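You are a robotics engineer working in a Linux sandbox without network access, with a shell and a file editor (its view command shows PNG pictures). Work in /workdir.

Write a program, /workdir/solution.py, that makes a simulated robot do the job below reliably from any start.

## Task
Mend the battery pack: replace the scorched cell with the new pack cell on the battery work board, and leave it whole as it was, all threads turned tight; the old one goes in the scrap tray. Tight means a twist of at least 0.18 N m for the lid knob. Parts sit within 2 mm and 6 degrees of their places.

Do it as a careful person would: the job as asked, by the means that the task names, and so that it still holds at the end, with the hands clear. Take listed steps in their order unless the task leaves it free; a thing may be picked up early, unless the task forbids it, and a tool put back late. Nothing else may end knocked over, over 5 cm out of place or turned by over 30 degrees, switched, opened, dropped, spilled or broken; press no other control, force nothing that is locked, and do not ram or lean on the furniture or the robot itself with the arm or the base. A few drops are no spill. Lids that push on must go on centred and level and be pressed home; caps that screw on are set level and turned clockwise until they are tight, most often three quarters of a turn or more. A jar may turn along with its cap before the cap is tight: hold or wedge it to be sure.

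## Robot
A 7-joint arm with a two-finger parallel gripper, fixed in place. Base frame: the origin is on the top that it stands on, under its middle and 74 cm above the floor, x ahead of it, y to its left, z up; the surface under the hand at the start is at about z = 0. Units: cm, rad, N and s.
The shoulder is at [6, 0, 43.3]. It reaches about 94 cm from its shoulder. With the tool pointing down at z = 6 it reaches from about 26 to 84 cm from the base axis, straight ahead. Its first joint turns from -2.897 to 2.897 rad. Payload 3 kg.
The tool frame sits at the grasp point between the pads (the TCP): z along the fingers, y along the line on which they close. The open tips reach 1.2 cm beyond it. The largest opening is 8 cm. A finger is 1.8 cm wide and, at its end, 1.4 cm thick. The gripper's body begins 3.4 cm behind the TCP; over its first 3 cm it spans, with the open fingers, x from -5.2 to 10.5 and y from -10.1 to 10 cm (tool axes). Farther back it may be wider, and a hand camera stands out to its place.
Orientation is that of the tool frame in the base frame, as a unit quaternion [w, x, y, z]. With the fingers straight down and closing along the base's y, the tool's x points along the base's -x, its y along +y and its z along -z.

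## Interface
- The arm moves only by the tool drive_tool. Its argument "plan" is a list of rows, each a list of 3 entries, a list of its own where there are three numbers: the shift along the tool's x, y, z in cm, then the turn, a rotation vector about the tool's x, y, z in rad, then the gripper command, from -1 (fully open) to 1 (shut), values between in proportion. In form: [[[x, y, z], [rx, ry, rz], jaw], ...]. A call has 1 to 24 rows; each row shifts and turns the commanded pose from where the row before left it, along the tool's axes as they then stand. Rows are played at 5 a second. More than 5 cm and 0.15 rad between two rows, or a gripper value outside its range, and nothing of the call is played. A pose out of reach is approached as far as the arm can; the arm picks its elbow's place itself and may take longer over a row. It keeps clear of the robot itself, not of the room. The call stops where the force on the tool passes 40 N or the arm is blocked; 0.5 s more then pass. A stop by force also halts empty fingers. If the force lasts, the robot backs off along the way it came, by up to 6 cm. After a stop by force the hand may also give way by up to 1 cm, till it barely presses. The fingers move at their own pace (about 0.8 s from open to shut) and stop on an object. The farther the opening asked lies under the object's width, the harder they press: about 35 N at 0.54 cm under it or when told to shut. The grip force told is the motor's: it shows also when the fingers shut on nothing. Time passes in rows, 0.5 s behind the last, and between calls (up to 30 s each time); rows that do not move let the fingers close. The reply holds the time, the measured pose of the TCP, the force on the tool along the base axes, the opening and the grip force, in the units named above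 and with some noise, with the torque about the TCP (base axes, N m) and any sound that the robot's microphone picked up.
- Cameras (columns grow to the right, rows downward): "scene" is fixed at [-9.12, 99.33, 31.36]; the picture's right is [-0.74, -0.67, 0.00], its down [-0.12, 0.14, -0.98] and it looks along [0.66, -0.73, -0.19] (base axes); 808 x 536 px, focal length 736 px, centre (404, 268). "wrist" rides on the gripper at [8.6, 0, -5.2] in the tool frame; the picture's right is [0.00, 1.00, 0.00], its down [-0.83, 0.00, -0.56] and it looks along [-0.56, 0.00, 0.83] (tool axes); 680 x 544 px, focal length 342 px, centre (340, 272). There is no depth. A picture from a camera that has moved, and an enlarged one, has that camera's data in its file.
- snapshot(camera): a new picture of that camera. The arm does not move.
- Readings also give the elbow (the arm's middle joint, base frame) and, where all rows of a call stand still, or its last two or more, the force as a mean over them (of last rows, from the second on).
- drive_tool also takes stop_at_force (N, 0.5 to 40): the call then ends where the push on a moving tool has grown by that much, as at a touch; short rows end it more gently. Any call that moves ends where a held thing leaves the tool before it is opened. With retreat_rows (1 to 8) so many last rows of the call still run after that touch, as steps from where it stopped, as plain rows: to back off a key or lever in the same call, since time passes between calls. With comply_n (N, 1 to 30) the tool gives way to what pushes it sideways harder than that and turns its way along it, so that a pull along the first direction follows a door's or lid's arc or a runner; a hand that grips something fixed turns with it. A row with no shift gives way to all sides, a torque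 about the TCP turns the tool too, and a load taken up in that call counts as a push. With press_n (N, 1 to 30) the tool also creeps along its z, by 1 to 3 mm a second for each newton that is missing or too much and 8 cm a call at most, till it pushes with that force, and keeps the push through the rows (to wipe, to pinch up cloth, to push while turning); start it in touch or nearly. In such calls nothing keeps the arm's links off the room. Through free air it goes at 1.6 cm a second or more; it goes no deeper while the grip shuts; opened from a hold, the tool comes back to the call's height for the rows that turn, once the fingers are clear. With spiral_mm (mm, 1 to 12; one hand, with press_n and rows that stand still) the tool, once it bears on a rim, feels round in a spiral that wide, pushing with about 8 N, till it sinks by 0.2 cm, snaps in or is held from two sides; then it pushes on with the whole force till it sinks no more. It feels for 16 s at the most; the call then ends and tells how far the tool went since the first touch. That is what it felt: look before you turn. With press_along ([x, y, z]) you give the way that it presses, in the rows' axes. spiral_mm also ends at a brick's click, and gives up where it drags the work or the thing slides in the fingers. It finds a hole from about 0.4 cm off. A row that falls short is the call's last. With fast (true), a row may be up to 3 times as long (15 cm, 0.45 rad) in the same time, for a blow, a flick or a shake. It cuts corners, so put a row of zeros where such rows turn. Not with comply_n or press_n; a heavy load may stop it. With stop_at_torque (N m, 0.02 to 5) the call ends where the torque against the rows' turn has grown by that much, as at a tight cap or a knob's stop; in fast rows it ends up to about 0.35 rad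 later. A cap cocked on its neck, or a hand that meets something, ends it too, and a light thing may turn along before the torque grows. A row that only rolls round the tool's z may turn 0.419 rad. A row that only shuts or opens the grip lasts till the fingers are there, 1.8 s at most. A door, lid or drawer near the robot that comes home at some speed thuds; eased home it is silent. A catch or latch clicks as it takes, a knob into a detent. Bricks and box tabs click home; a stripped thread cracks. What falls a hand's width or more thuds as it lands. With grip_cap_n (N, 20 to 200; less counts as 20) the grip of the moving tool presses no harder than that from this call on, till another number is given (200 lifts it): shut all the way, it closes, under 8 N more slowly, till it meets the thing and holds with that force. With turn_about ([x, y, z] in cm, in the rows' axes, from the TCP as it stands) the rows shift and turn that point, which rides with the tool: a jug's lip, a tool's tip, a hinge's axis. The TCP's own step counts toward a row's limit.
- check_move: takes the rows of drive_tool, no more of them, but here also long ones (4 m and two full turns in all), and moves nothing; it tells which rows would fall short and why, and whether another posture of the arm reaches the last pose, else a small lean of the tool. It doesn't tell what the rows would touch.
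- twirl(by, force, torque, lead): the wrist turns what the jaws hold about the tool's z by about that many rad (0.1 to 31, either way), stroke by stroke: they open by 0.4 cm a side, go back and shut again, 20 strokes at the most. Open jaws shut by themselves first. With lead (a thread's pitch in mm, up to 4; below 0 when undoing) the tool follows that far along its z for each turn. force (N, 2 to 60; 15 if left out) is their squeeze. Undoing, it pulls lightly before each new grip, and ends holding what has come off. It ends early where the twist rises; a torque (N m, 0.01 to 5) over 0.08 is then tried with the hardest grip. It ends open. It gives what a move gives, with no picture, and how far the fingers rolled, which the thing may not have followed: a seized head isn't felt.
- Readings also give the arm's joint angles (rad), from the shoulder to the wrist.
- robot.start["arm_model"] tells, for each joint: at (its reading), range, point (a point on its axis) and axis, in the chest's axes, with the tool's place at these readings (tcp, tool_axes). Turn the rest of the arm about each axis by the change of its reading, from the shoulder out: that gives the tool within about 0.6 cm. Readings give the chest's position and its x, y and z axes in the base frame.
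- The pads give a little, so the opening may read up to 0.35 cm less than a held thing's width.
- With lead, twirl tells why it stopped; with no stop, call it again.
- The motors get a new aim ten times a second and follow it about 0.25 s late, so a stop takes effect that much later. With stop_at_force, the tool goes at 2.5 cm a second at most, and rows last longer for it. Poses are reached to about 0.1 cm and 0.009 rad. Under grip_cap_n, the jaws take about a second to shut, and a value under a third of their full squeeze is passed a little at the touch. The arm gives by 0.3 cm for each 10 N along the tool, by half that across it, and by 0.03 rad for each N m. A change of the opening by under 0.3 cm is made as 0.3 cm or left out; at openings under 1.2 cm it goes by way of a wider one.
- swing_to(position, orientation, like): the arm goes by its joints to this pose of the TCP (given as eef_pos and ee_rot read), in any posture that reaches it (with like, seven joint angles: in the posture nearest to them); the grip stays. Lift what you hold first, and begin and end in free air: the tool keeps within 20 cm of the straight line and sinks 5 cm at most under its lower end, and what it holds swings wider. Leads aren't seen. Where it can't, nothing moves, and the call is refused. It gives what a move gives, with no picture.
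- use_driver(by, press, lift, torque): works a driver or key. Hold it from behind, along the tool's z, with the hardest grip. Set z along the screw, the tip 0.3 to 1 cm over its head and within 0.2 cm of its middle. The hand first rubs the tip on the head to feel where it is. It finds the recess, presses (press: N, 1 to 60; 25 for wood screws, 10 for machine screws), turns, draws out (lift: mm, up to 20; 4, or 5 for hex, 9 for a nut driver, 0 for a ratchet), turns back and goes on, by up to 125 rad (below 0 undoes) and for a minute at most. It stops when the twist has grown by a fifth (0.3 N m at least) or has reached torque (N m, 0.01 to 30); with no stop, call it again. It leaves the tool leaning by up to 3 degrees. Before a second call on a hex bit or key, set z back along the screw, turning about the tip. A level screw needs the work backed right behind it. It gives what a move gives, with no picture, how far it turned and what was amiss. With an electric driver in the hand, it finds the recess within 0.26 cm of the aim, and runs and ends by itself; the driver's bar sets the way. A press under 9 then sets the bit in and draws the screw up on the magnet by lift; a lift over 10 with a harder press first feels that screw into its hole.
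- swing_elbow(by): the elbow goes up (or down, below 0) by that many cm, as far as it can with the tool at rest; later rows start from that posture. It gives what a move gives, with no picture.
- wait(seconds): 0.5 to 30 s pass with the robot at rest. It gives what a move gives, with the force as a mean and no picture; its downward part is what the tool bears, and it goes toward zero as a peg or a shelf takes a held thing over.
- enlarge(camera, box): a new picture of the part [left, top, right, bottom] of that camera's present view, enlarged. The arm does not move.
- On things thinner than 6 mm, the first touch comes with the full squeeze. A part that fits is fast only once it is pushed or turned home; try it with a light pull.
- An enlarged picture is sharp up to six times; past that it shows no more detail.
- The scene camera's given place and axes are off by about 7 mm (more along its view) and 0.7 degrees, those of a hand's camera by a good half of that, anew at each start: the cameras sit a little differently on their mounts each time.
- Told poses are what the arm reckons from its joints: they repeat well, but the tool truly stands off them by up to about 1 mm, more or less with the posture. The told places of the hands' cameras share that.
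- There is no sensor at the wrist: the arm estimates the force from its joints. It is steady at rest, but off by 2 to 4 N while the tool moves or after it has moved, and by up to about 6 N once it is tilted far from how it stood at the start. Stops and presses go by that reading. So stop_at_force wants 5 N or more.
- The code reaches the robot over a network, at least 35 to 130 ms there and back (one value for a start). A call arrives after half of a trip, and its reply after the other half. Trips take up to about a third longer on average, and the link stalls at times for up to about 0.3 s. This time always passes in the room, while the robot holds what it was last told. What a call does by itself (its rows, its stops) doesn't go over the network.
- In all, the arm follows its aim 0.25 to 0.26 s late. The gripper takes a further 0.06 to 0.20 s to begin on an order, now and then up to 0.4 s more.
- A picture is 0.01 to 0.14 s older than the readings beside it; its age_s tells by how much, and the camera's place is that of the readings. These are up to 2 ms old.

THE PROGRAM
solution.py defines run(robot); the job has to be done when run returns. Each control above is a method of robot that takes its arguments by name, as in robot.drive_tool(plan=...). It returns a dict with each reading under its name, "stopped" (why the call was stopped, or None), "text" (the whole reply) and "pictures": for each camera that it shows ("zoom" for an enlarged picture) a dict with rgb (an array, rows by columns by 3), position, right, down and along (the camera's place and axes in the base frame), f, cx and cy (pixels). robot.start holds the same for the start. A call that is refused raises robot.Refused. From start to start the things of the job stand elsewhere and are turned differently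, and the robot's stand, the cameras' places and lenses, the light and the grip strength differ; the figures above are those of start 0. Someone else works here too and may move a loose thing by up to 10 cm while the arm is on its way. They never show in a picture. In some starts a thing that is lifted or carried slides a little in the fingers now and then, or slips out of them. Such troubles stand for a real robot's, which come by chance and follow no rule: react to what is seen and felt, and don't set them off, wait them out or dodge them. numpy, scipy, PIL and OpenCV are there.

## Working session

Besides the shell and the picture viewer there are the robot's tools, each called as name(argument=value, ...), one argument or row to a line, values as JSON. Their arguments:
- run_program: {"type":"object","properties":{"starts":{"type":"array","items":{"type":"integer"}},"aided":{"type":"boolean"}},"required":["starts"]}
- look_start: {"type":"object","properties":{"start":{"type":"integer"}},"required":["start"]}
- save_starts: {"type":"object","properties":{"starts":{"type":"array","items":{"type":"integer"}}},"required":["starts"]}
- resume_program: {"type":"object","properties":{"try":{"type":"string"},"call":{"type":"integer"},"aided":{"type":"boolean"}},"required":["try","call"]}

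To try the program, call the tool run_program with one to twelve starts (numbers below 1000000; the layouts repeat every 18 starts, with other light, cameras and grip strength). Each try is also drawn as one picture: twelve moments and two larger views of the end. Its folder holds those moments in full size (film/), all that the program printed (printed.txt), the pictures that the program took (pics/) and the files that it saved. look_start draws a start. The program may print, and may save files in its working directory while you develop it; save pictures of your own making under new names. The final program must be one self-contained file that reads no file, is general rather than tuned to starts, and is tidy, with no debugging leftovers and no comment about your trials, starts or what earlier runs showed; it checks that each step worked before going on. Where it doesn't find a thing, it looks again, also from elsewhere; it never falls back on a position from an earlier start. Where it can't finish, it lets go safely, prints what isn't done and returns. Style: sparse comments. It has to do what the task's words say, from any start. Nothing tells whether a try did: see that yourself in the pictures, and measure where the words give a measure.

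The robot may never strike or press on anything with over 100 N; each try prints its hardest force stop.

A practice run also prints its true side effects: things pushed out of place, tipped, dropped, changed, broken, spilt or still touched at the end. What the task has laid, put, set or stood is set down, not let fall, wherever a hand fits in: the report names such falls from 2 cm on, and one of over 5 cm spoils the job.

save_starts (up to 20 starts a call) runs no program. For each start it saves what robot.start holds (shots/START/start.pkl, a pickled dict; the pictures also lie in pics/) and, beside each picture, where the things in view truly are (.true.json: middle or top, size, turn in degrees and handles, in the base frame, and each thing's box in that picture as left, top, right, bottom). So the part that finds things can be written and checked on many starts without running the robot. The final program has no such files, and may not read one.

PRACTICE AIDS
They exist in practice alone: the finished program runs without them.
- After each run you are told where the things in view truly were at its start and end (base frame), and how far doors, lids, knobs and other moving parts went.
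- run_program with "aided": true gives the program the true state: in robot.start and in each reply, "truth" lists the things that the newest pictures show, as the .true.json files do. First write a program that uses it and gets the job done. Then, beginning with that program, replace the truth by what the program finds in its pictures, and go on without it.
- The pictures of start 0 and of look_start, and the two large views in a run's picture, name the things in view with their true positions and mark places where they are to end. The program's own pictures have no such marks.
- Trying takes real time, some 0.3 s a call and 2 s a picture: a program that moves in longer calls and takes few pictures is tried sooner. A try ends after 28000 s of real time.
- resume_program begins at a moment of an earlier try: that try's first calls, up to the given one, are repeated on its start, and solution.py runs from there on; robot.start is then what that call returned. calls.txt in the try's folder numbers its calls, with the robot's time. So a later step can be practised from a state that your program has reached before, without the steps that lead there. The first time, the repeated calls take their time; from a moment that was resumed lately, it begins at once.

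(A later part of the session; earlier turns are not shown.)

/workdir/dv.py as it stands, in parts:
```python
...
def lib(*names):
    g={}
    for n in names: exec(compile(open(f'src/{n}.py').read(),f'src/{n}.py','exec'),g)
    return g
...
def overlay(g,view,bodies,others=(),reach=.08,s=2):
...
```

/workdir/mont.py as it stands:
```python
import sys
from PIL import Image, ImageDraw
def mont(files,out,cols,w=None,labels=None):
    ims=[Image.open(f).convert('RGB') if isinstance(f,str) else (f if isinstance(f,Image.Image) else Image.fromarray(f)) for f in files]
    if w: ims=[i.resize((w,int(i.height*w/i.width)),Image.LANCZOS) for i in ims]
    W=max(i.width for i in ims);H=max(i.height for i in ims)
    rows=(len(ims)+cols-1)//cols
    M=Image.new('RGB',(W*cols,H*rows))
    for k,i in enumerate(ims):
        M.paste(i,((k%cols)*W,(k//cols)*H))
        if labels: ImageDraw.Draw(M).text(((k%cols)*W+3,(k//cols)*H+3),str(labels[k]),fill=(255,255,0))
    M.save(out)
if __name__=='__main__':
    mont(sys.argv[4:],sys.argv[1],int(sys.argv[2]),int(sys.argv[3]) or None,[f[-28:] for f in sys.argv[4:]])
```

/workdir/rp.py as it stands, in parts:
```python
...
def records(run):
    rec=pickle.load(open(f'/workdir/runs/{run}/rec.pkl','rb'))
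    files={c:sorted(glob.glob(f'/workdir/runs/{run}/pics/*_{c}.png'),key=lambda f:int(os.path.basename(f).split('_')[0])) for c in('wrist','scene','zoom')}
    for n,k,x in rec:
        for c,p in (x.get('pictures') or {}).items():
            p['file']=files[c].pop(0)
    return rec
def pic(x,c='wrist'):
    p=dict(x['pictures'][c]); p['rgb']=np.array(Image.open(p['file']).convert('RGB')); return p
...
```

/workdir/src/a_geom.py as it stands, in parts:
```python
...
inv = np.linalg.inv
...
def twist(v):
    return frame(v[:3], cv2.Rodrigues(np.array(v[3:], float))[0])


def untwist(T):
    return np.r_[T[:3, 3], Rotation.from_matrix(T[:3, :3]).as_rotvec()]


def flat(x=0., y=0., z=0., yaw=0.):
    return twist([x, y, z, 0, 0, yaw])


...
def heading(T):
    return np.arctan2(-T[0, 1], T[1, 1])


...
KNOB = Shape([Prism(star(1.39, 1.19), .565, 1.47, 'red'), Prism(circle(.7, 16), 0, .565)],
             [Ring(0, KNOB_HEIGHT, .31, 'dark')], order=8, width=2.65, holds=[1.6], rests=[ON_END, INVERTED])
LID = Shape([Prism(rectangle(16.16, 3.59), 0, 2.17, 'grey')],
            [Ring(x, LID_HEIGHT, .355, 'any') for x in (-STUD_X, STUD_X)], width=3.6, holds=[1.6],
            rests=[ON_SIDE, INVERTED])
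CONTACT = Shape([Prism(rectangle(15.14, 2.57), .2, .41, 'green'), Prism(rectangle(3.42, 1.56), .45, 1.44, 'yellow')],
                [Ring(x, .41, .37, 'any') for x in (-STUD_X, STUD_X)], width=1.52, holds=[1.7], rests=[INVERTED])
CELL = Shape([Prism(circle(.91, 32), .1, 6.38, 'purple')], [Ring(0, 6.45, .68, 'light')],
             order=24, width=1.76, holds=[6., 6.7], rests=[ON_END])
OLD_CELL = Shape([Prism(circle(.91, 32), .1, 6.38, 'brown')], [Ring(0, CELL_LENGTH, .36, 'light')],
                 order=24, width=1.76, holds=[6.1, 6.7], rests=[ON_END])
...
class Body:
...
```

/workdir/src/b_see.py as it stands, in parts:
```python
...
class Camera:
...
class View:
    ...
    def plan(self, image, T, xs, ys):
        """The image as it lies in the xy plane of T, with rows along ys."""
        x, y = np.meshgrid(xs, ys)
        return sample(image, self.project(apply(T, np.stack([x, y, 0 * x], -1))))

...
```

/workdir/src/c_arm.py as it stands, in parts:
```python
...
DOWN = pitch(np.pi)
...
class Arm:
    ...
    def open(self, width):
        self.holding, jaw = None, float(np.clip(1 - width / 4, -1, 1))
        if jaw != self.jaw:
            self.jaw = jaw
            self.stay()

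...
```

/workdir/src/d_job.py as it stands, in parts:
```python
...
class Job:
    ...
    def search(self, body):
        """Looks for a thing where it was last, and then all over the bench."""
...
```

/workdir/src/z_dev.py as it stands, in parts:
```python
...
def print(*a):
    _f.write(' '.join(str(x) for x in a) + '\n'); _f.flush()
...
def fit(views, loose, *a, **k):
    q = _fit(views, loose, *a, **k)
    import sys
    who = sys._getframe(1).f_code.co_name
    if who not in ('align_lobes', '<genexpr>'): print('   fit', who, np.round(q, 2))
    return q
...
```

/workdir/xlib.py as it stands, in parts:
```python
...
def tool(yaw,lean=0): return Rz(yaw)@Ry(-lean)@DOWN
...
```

```bash
cd /workdir; for s in 20 23 27 28 29 30 31 32; do echo == $s; grep -E '^DROP|Not done|Error|END' runs/010_start$s/log.txt | sed -E "s/'name': '[a-z ]*', 'centre': \[[^]]*\], 'size': \[[^]]*\], //g; s/array//g" | cut -c1-220; done; grep ZOOM runs/010_start27/log.txt | head -2 | cut -c1-700
```

```text
== 20
DROP 57 lid knob [ 5.7 -3.6 14.2] [(([-1.2, -1.6, 11.5]), {'yaw': 152.0, 'tilt': 1, 'foot_top_z': [10.8, 12.3]})]
DROP 112 lid knob [17.6 -2.9 14.2] [(([ 6.8,  0.1, 13.3]), {'yaw': 150.0, 'tilt': 0, 'foot_top_z': [12.6, 14.1]})]
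Not done: the hand finds no room round the lid
END 119 calls 499 s real
== 23
DROP 58 lid knob [-24.1  -1.5  14.2] [(([-12.7,  -2.2,   2.2]), {'yaw': 69.0, 'tilt': 180, 'foot_top_z': [1.4, 2.9]})]
DROP 109 lid knob [  5.2 -13.   14.4] [(([ 6.2, -6.5,  1.4]), {'yaw': -135.0, 'tilt': 90, 'foot_top_z': [-0.2, 3.0]})]
DROP 142 lid [ 4.3 -8.1 14. ] [(([ 0.7, -0.9, 10.4]), {'yaw': 45.0, 'tilt': 38, 'foot_top_z': [8.3, 12.4]})]
END 150 calls 607 s real
== 27
DROP 60 lid knob [  4.8 -10.5  14.3] [(([-6.7, -0. , 13.4]), {'yaw': 151.0, 'tilt': 0, 'foot_top_z': [12.6, 14.1]})]
DROP 109 lid knob [ 15.7 -13.9  14.2] [(([ 6.9, -0.1, 11.4]), {'yaw': 45.0, 'tilt': 0, 'foot_top_z': [10.7, 12.2]})]
DROP 137 lid [ 4.  -9.7 14. ] [(([  1.6, -11.2,   2.3]), {'yaw': 38.0, 'tilt': 172, 'foot_top_z': [0.0, 4.6]})]
DROP 170 contact board [14.7  3.9 14.1] [(([ 6.6, 11.8,  2.2]), {'yaw': 48.0, 'tilt': 180, 'foot_top_z': [1.4, 2.9]})]
DROP 202 scorched cell [10.8 -3.7 19.3] [(([ 6.3, -8.5,  0.9]), {'yaw': 59.0, 'tilt': 90, 'foot_top_z': [0.0, 1.9]})]
DROP 230 new cell [-21.  -11.1  19.3] [(([-24.8, -12.3,   0.9]), {'yaw': -140.0, 'tilt': 90, 'foot_top_z': [-0.1, 2.0]})]
END 238 calls 803 s real
== 28
DROP 55 lid knob [ 5.  -1.9 14.3] [(([-3.7, -0.4, 11.6]), {'yaw': 151.0, 'tilt': 1, 'foot_top_z': [10.8, 12.3]})]
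DROP 110 lid knob [20.8 -0.6 14.2] [(([15. ,  2.6,  2.6]), {'yaw': -124.0, 'tilt': 180, 'foot_top_z': [1.8, 3.3]})]
DROP 142 lid [15.1 -1.5 14. ] [(([9.5, 0.8, 7.9]), {'yaw': 66.0, 'tilt': 60, 'foot_top_z': [1.8, 14.0]})]
END 150 calls 579 s real
== 29
DROP 56 lid knob [ 3.3 -2.1 14.2] [(([-4.2, -0.4, 11.6]), {'yaw': 151.0, 'tilt': 1, 'foot_top_z': [10.8, 12.4]})]
DROP 109 lid knob [  8.5 -13.3  14.3] [(([ 8. , -6.7,  0.8]), {'yaw': 146.0, 'tilt': 0, 'foot_top_z': [0.0, 1.5]})]
DROP 137 lid [  1.6 -11.5  14. ] [(([  0.4, -11.3,   1.1]), {'yaw': 50.0, 'tilt': 180, 'foot_top_z': [0.0, 2.2]})]
DROP 167 contact board [-10.2  -5.8  14. ] [(([-3.8, -9.4,  0.8]), {'yaw': 64.0, 'tilt': 0, 'foot_top_z': [0.0, 1.5]})]
DROP 203 scorched cell [ -2.3 -14.3  19.3] [(([-1.5, -5.6,  2.3]), {'yaw': -77.0, 'tilt': 62, 'foot_top_z': [-0.3, 4.9]})]
DROP 233 new cell [ -6.5 -10.5  19.3] [(([ -6.1, -10.3,   1.2]), {'yaw': -95.0, 'tilt': 84, 'foot_top_z': [-0.3, 2.8]})]
END 240 calls 874 s real
== 30
DROP 60 lid knob [-23.6  -4.8  14.3] [(([-17.5,  -3.2,   2.2]), {'yaw': 154.0, 'tilt': 0, 'foot_top_z': [1.4, 2.9]})]
DROP 109 lid knob [ 10.7 -16.   14.3] [(([ 6.8, -0.1, 13.3]), {'yaw': 152.0, 'tilt': 0, 'foot_top_z': [12.5, 14.0]})]
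DROP 142 lid [-13.8 -10.8  14. ] [(([-0. , -0.1,  9.6]), {'yaw': 45.0, 'tilt': 0, 'foot_top_z': [8.5, 10.7]})]
END 150 calls 579 s real
== 31
DROP 55 lid knob [ 7.2 -2.  14.3] [(([-0.3, -1. , 11.5]), {'yaw': 150.0, 'tilt': 1, 'foot_top_z': [10.7, 12.3]})]
DROP 102 lid knob [16.3 -7.4 14.2] [(([ 6.8, -8.6,  0.8]), {'yaw': 163.0, 'tilt': 180, 'foot_top_z': [0.0, 1.5]})]
DROP 135 lid [ -5.3 -16.5  14. ] [(([-3.4, -8.2,  1.1]), {'yaw': 48.0, 'tilt': 0, 'foot_top_z': [0.0, 2.2]})]
Not done: the hand finds no room round the contact board
END 143 calls 597 s real
== 32
DROP 55 lid knob [ -7.2 -12.7  14.2] [(([-7.2, -8.5,  0.8]), {'yaw': 158.0, 'tilt': 0, 'foot_top_z': [0.0, 1.5]})]
DROP 105 lid knob [-8.4 -8.2 14.2] [(([-1.3, -9.5,  0.8]), {'yaw': -60.0, 'tilt': 180, 'foot_top_z': [0.0, 1.5]})]
DROP 132 lid [14.5 -3.6 14. ] [(([ 8.6, -9.6,  1.8]), {'yaw': 36.0, 'tilt': 90, 'foot_top_z': [0.0, 3.6]})]
DROP 165 contact board [-14.3  -7.3  14.1] [(([-10.5,  -7.9,   0.8]), {'yaw': 61.0, 'tilt': 178, 'foot_top_z': [-0.2, 1.8]})]
DROP 201 scorched cell [-6.6 -4.8 19.3] [(([ 5.9, -8.4,  0.9]), {'yaw': -30.0, 'tilt': 90, 'foot_top_z': [-0.4, 2.2]})]
DROP 234 new cell [-23.2  -9.8  19.3] [(([-19.2,  -4.1,   4.7]), {'yaw': -125.0, 'tilt': 0, 'foot_top_z': [1.4, 7.9]})]
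END 241 calls 809 s real
ZOOM 51 lid knob [250.986 335.938] [398.22  471.177] ['stopped', 'text', '4.00 times; it has an f, cx and cy of its own', 'truth', 'pictures'] {'position': array([62.76, 20.19, 18.37]), 'right': array([ 0.591, -0.807,  0.005]), 'down': array([-0.668, -0.486,  0.563]), 'along': array([-0.452, -0.336, -0.826]), 'f': 1368.7, 'cx': 404.0, 'cy': -252.0, 'age_s': 0.032, 'rgb': (544, 680, 3)} grip [[0.9412595070489069, 0.33768283996421483, -0.0009165062741144609, 0.011415510102615656], [0.33768329417382936, -0.9412479704236537, 0.0047170975465259946, -0.003950890361604564], [0.0007302232255084957, -0.004749501769118565, -0.9999884544368427, 1.600102173008196], [0.0, 0.0, 0.0, 1.0]]
ZOOM 55 lid knob [250.986 335.938] [398.22  471.177] ['stopped', 'text', '4.00 times; it has an f, cx and cy of its own', 'truth', 'pictures'] {'position': array([62.78, 20.2 , 19.45]), 'right': array([ 0.591, -0.807,  0.005]), 'down': array([-0.668, -0.486,  0.563]), 'along': array([-0.452, -0.336, -0.827]), 'f': 1368.7, 'cx': 404.0, 'cy': -252.0, 'age_s': 0.027, 'rgb': (544, 680, 3)} grip [[0.9412595070489069, 0.33768283996421483, -0.0009165062741144609, 0.011415510102615656], [0.33768329417382936, -0.9412479704236537, 0.0047170975465259946, -0.003950890361604564], [0.0007302232255084957, -0.004749501769118565, -0.9999884544368427, 1.600102173008196], [0.0, 0.0, 0.0, 1.0]]
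```

```bash
cd /workdir; cat > t8.py <<'E'
from rp import *
ims=[];lab=[]
for s in (23,27,28,29,31,32):
    rec=records(f'010_start{s}')
    L=open(f'runs/010_start{s}/log.txt').read().split('\n')
    zs={int(l.split()[1]) for l in L if l.startswith('ZOOM')}
    for i,(n,k,x) in enumerate(rec):
        if n=='enlarge' and i not in zs: ims.append(x['pictures']['zoom']['file']); lab.append(f'{s}:{i}')
mont(ims,'v/a.png',6,300,lab); print(len(ims))
E
python3 t8.py
```

```text
27
```

View /workdir/v/a.png

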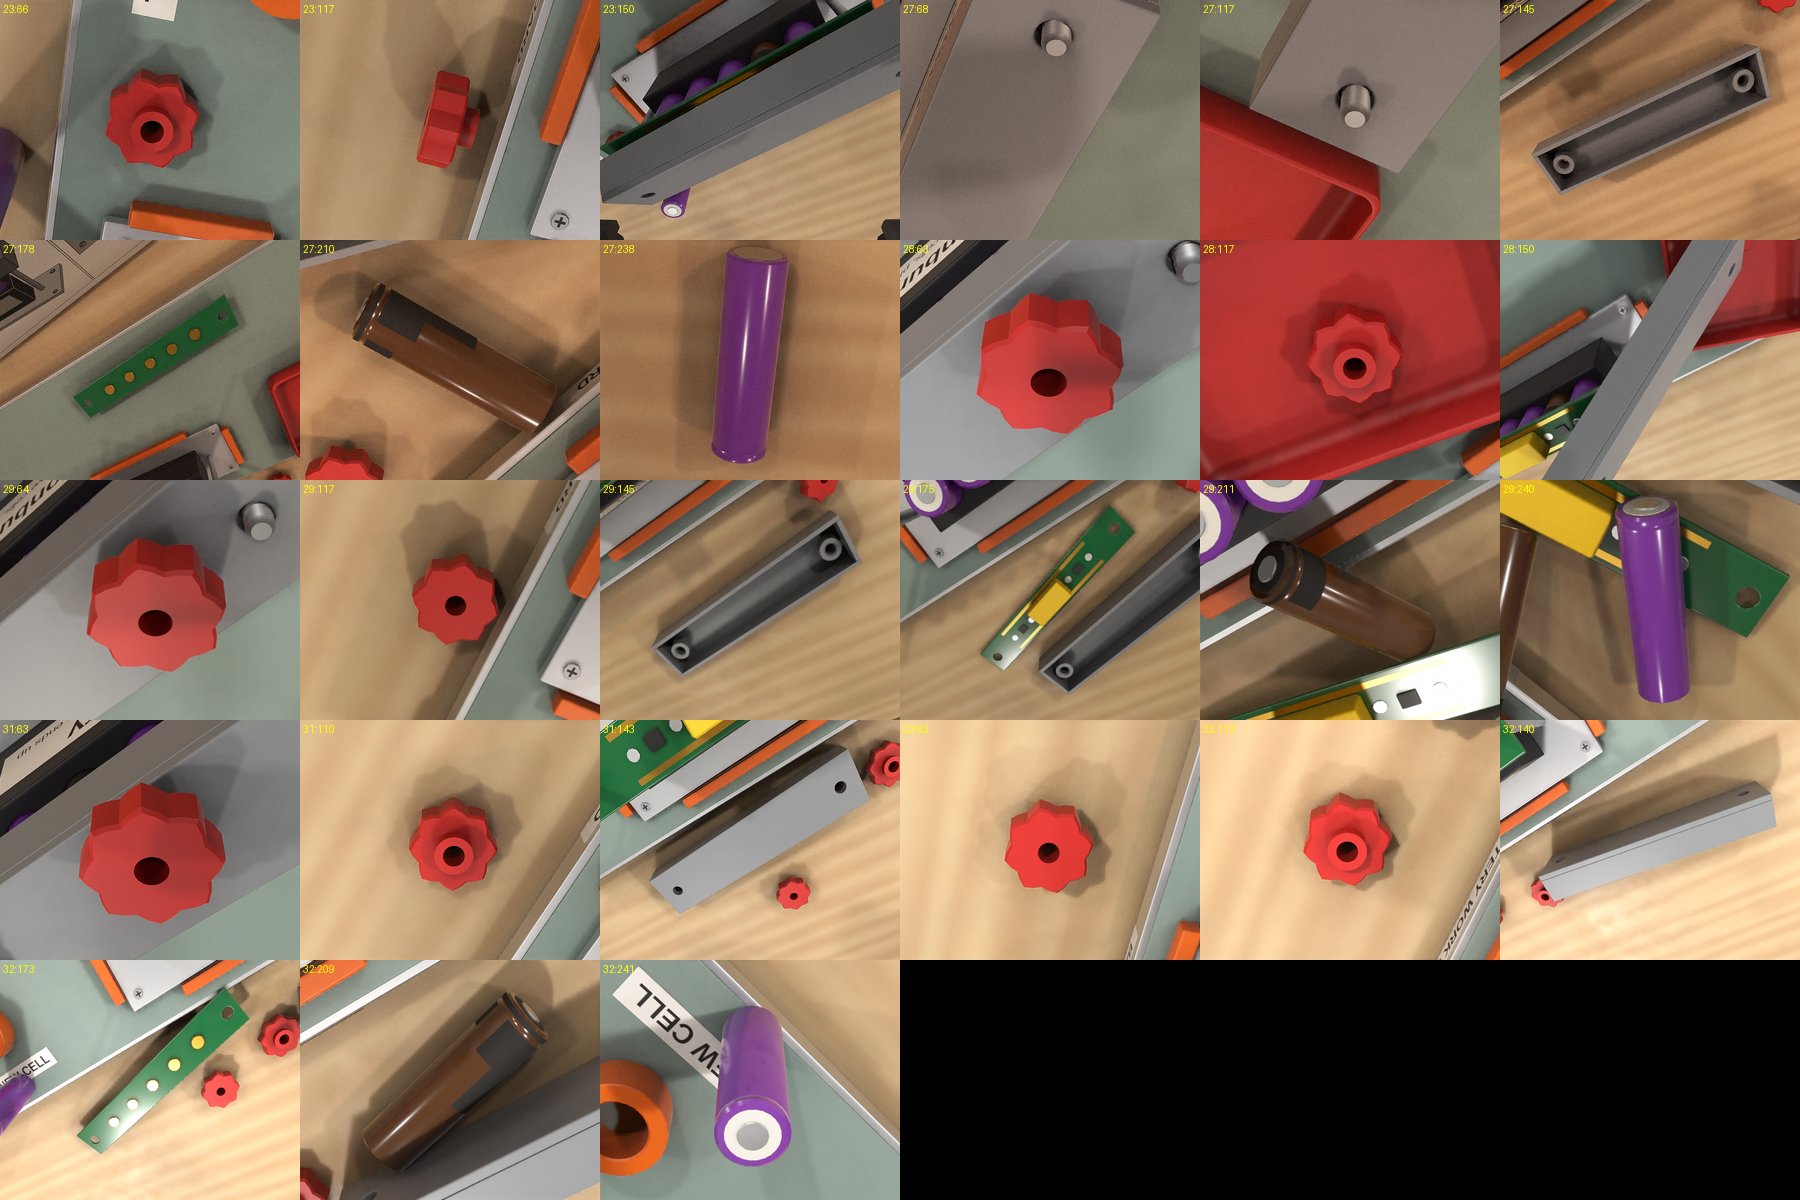

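```bash
cd /workdir; cat > t9.py <<'E'
from rp import *
import re,ast
g=lib('a_geom','b_see','c_arm','d_job'); globals().update({k:v for k,v in g.items() if not k.startswith('__')})
SH={'lid knob':KNOB,'lid':LID,'contact board':CONTACT,'scorched cell':OLD_CELL,'new cell':CELL}
def camera(run):
    L=open(f'runs/{run}/log.txt').read(); m=re.search(r'CAM \[([^]]*)\] \[([^]]*)\]',L)
    c=Camera(); c.fix=twist([float(x) for x in m[1].split()]); c.gain=np.array(m[2].split(),np.float32); return c
def cases():
    for s in (20,23,27,28,29,30,31,32):
        run=f'010_start{s}'; rec=records(run); cam=camera(run)
        for l in open(f'runs/{run}/log.txt'):
            if l.startswith('ZOOM'):
                i=int(l.split()[1]); name=re.match(r'ZOOM \d+ ([a-z ]+) \[',l)[1]; grip=np.array(ast.literal_eval(l.split(' grip ')[1]))
                op=[x['grip_width'] for n,k,x in rec[:i] if 'grip_width' in x][-1]
                yield s,i,name,grip,View(pic(rec[i-1][2]),cam,op),View(pic(rec[i][2],'zoom'),cam,op)
def show(G):
    D=DOWN@G; return (untwist(D@flat(yaw=-heading(D)))*[1,1,1,57.3,57.3,57.3])[:5]
if __name__=='__main__':
    ims={}
    R={}
    for s,i,name,grip,v,z in cases():
        out=[]
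        for vv in (v,z):
            b=Body(SH[name],vv.tool@grip); roll=.02 if b.shape.order>8 else .002
            q=fit([vv],[(b,[.5,.05,.5,roll,.1,.02],vv.tool)],(),(.5,.25,.12,.06))[0]
            out+=[np.r_[show(inv(vv.tool)@b.T)-show(grip),q]]
        R.setdefault(name,[]).append(np.concatenate(out))
        ims.setdefault(name,[]).append(overlay(g,z,[b],s=1))
    for n,r in R.items():
        r=np.array(r); print(n,len(r)); print(' mean',r.mean(0).round(2)); print(' std ',r.std(0).round(2))
    mont([i for n in ims for i in ims[n][1:6:4]],'v/a.png',5,400)
E
python3 t9.py
```

```text
lid knob 32
 mean [-0.03  0.    0.02  0.    0.15  1.   -0.    0.    0.01  0.01 -0.45  0.53]
 std  [0.07 0.   0.04 0.   0.31 0.01 0.07 0.01 0.04 0.01 0.21 0.03]
lid 14
 mean [-0.    0.   -0.01  0.   -0.04  0.7  -0.    0.01 -0.01  0.   -0.04  0.7 ]
 std  [0.03 0.02 0.04 0.01 0.33 0.1  0.04 0.02 0.04 0.01 0.35 0.09]
contact board 6
 mean [-0.01  0.01  0.02  0.    0.19  0.76 -0.    0.01  0.02  0.    0.18  0.7 ]
 std  [0.01 0.02 0.01 0.   0.09 0.05 0.01 0.02 0.01 0.   0.09 0.04]
scorched cell 6
 mean [-0.08  0.03  0.22  0.28 -2.22  0.44 -0.18  0.01  0.24  0.13 -1.69  0.39]
 std  [0.22 0.04 0.06 0.29 0.96 0.09 0.32 0.06 0.1  0.52 1.19 0.08]
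new cell 6
 mean [-0.1   0.    0.11  0.03 -0.72  0.71 -0.13 -0.03  0.14 -0.26 -0.84  0.48]
 std  [0.12 0.02 0.08 0.17 0.86 0.09 0.11 0.06 0.05 0.53 0.78 0.13]
```

View /workdir/v/a.png

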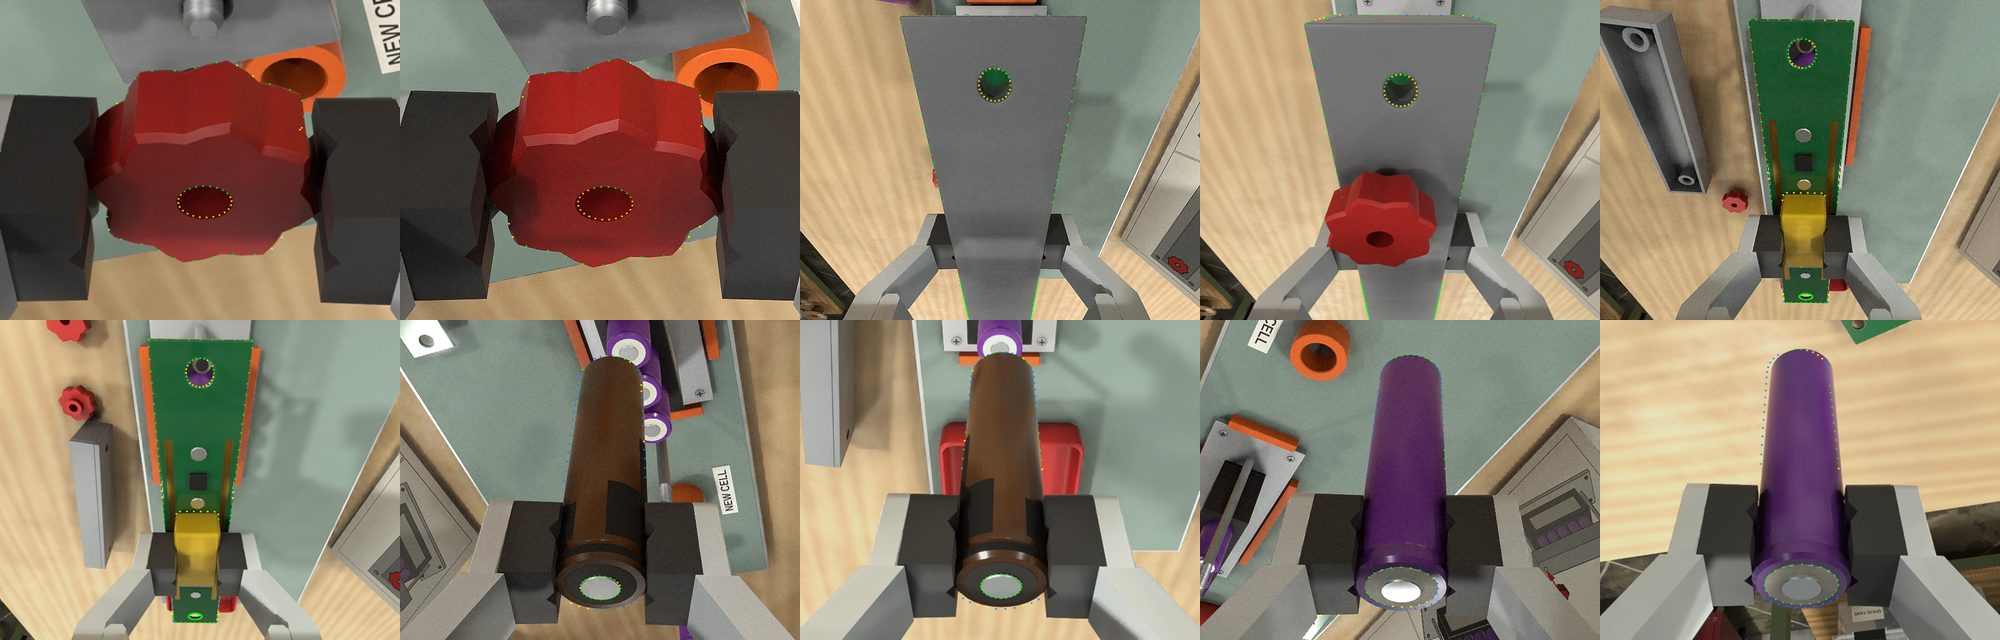

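```bash
cd /workdir
cat > t10.py <<'E'
from t9 import *
def drops():
    for s in (20,23,27,28,29,30,31,32):
        run=f'010_start{s}'; rec=records(run); cam=camera(run); L=open(f'runs/{run}/log.txt').read().split('\n')
        for j,l in enumerate(L):
            if l.startswith('DROP'):
                i=int(l.split()[1]); name=re.match(r'DROP \d+ ([a-z ]+) \[',l)[1]
                idx=[i]+[int(x.split()[1]) for x in L[j:j+40] if x.startswith('VIEW')][:3]
                if len(idx)<4: continue
                t=ast.literal_eval(l[l.index('{'):l.index('}')+1])
                yield s,i,name,t,[View(pic(rec[k][2]),cam,8.) for k in idx],rec,idx
if __name__=='__main__':
    ims=[]
    for s,i,name,t,views,rec,idx in drops():
        if (s,i) in ((29,137),(27,170)):
            z=View(pic(rec[idx[-1]+1][2],'zoom'),views[0].camera)
            T=flat(*t['centre'][:2],t['foot_top_z'][1],np.radians(t['yaw']))
            xs,ys=np.arange(-9,9,.0125),np.arange(-2.5,2.5,.0125)
            for dz in ((0,) if name=='lid' else (0,-.2)): ims.append(np.clip(z.plan(z.rgb,T@flat(z=dz),xs,ys)*1.4,0,255).astype(np.uint8))
    for im in ims:
        for x in range(0,1440,80): cv2.line(im,(x,0),(x,12),(255,255,0),1)
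        for y in range(40,400,80): cv2.line(im,(0,y),(12,y),(255,255,0),1)
    mont(ims,'v/a.png',1)
E
python3 t10.py
```

```text
(no output)
```

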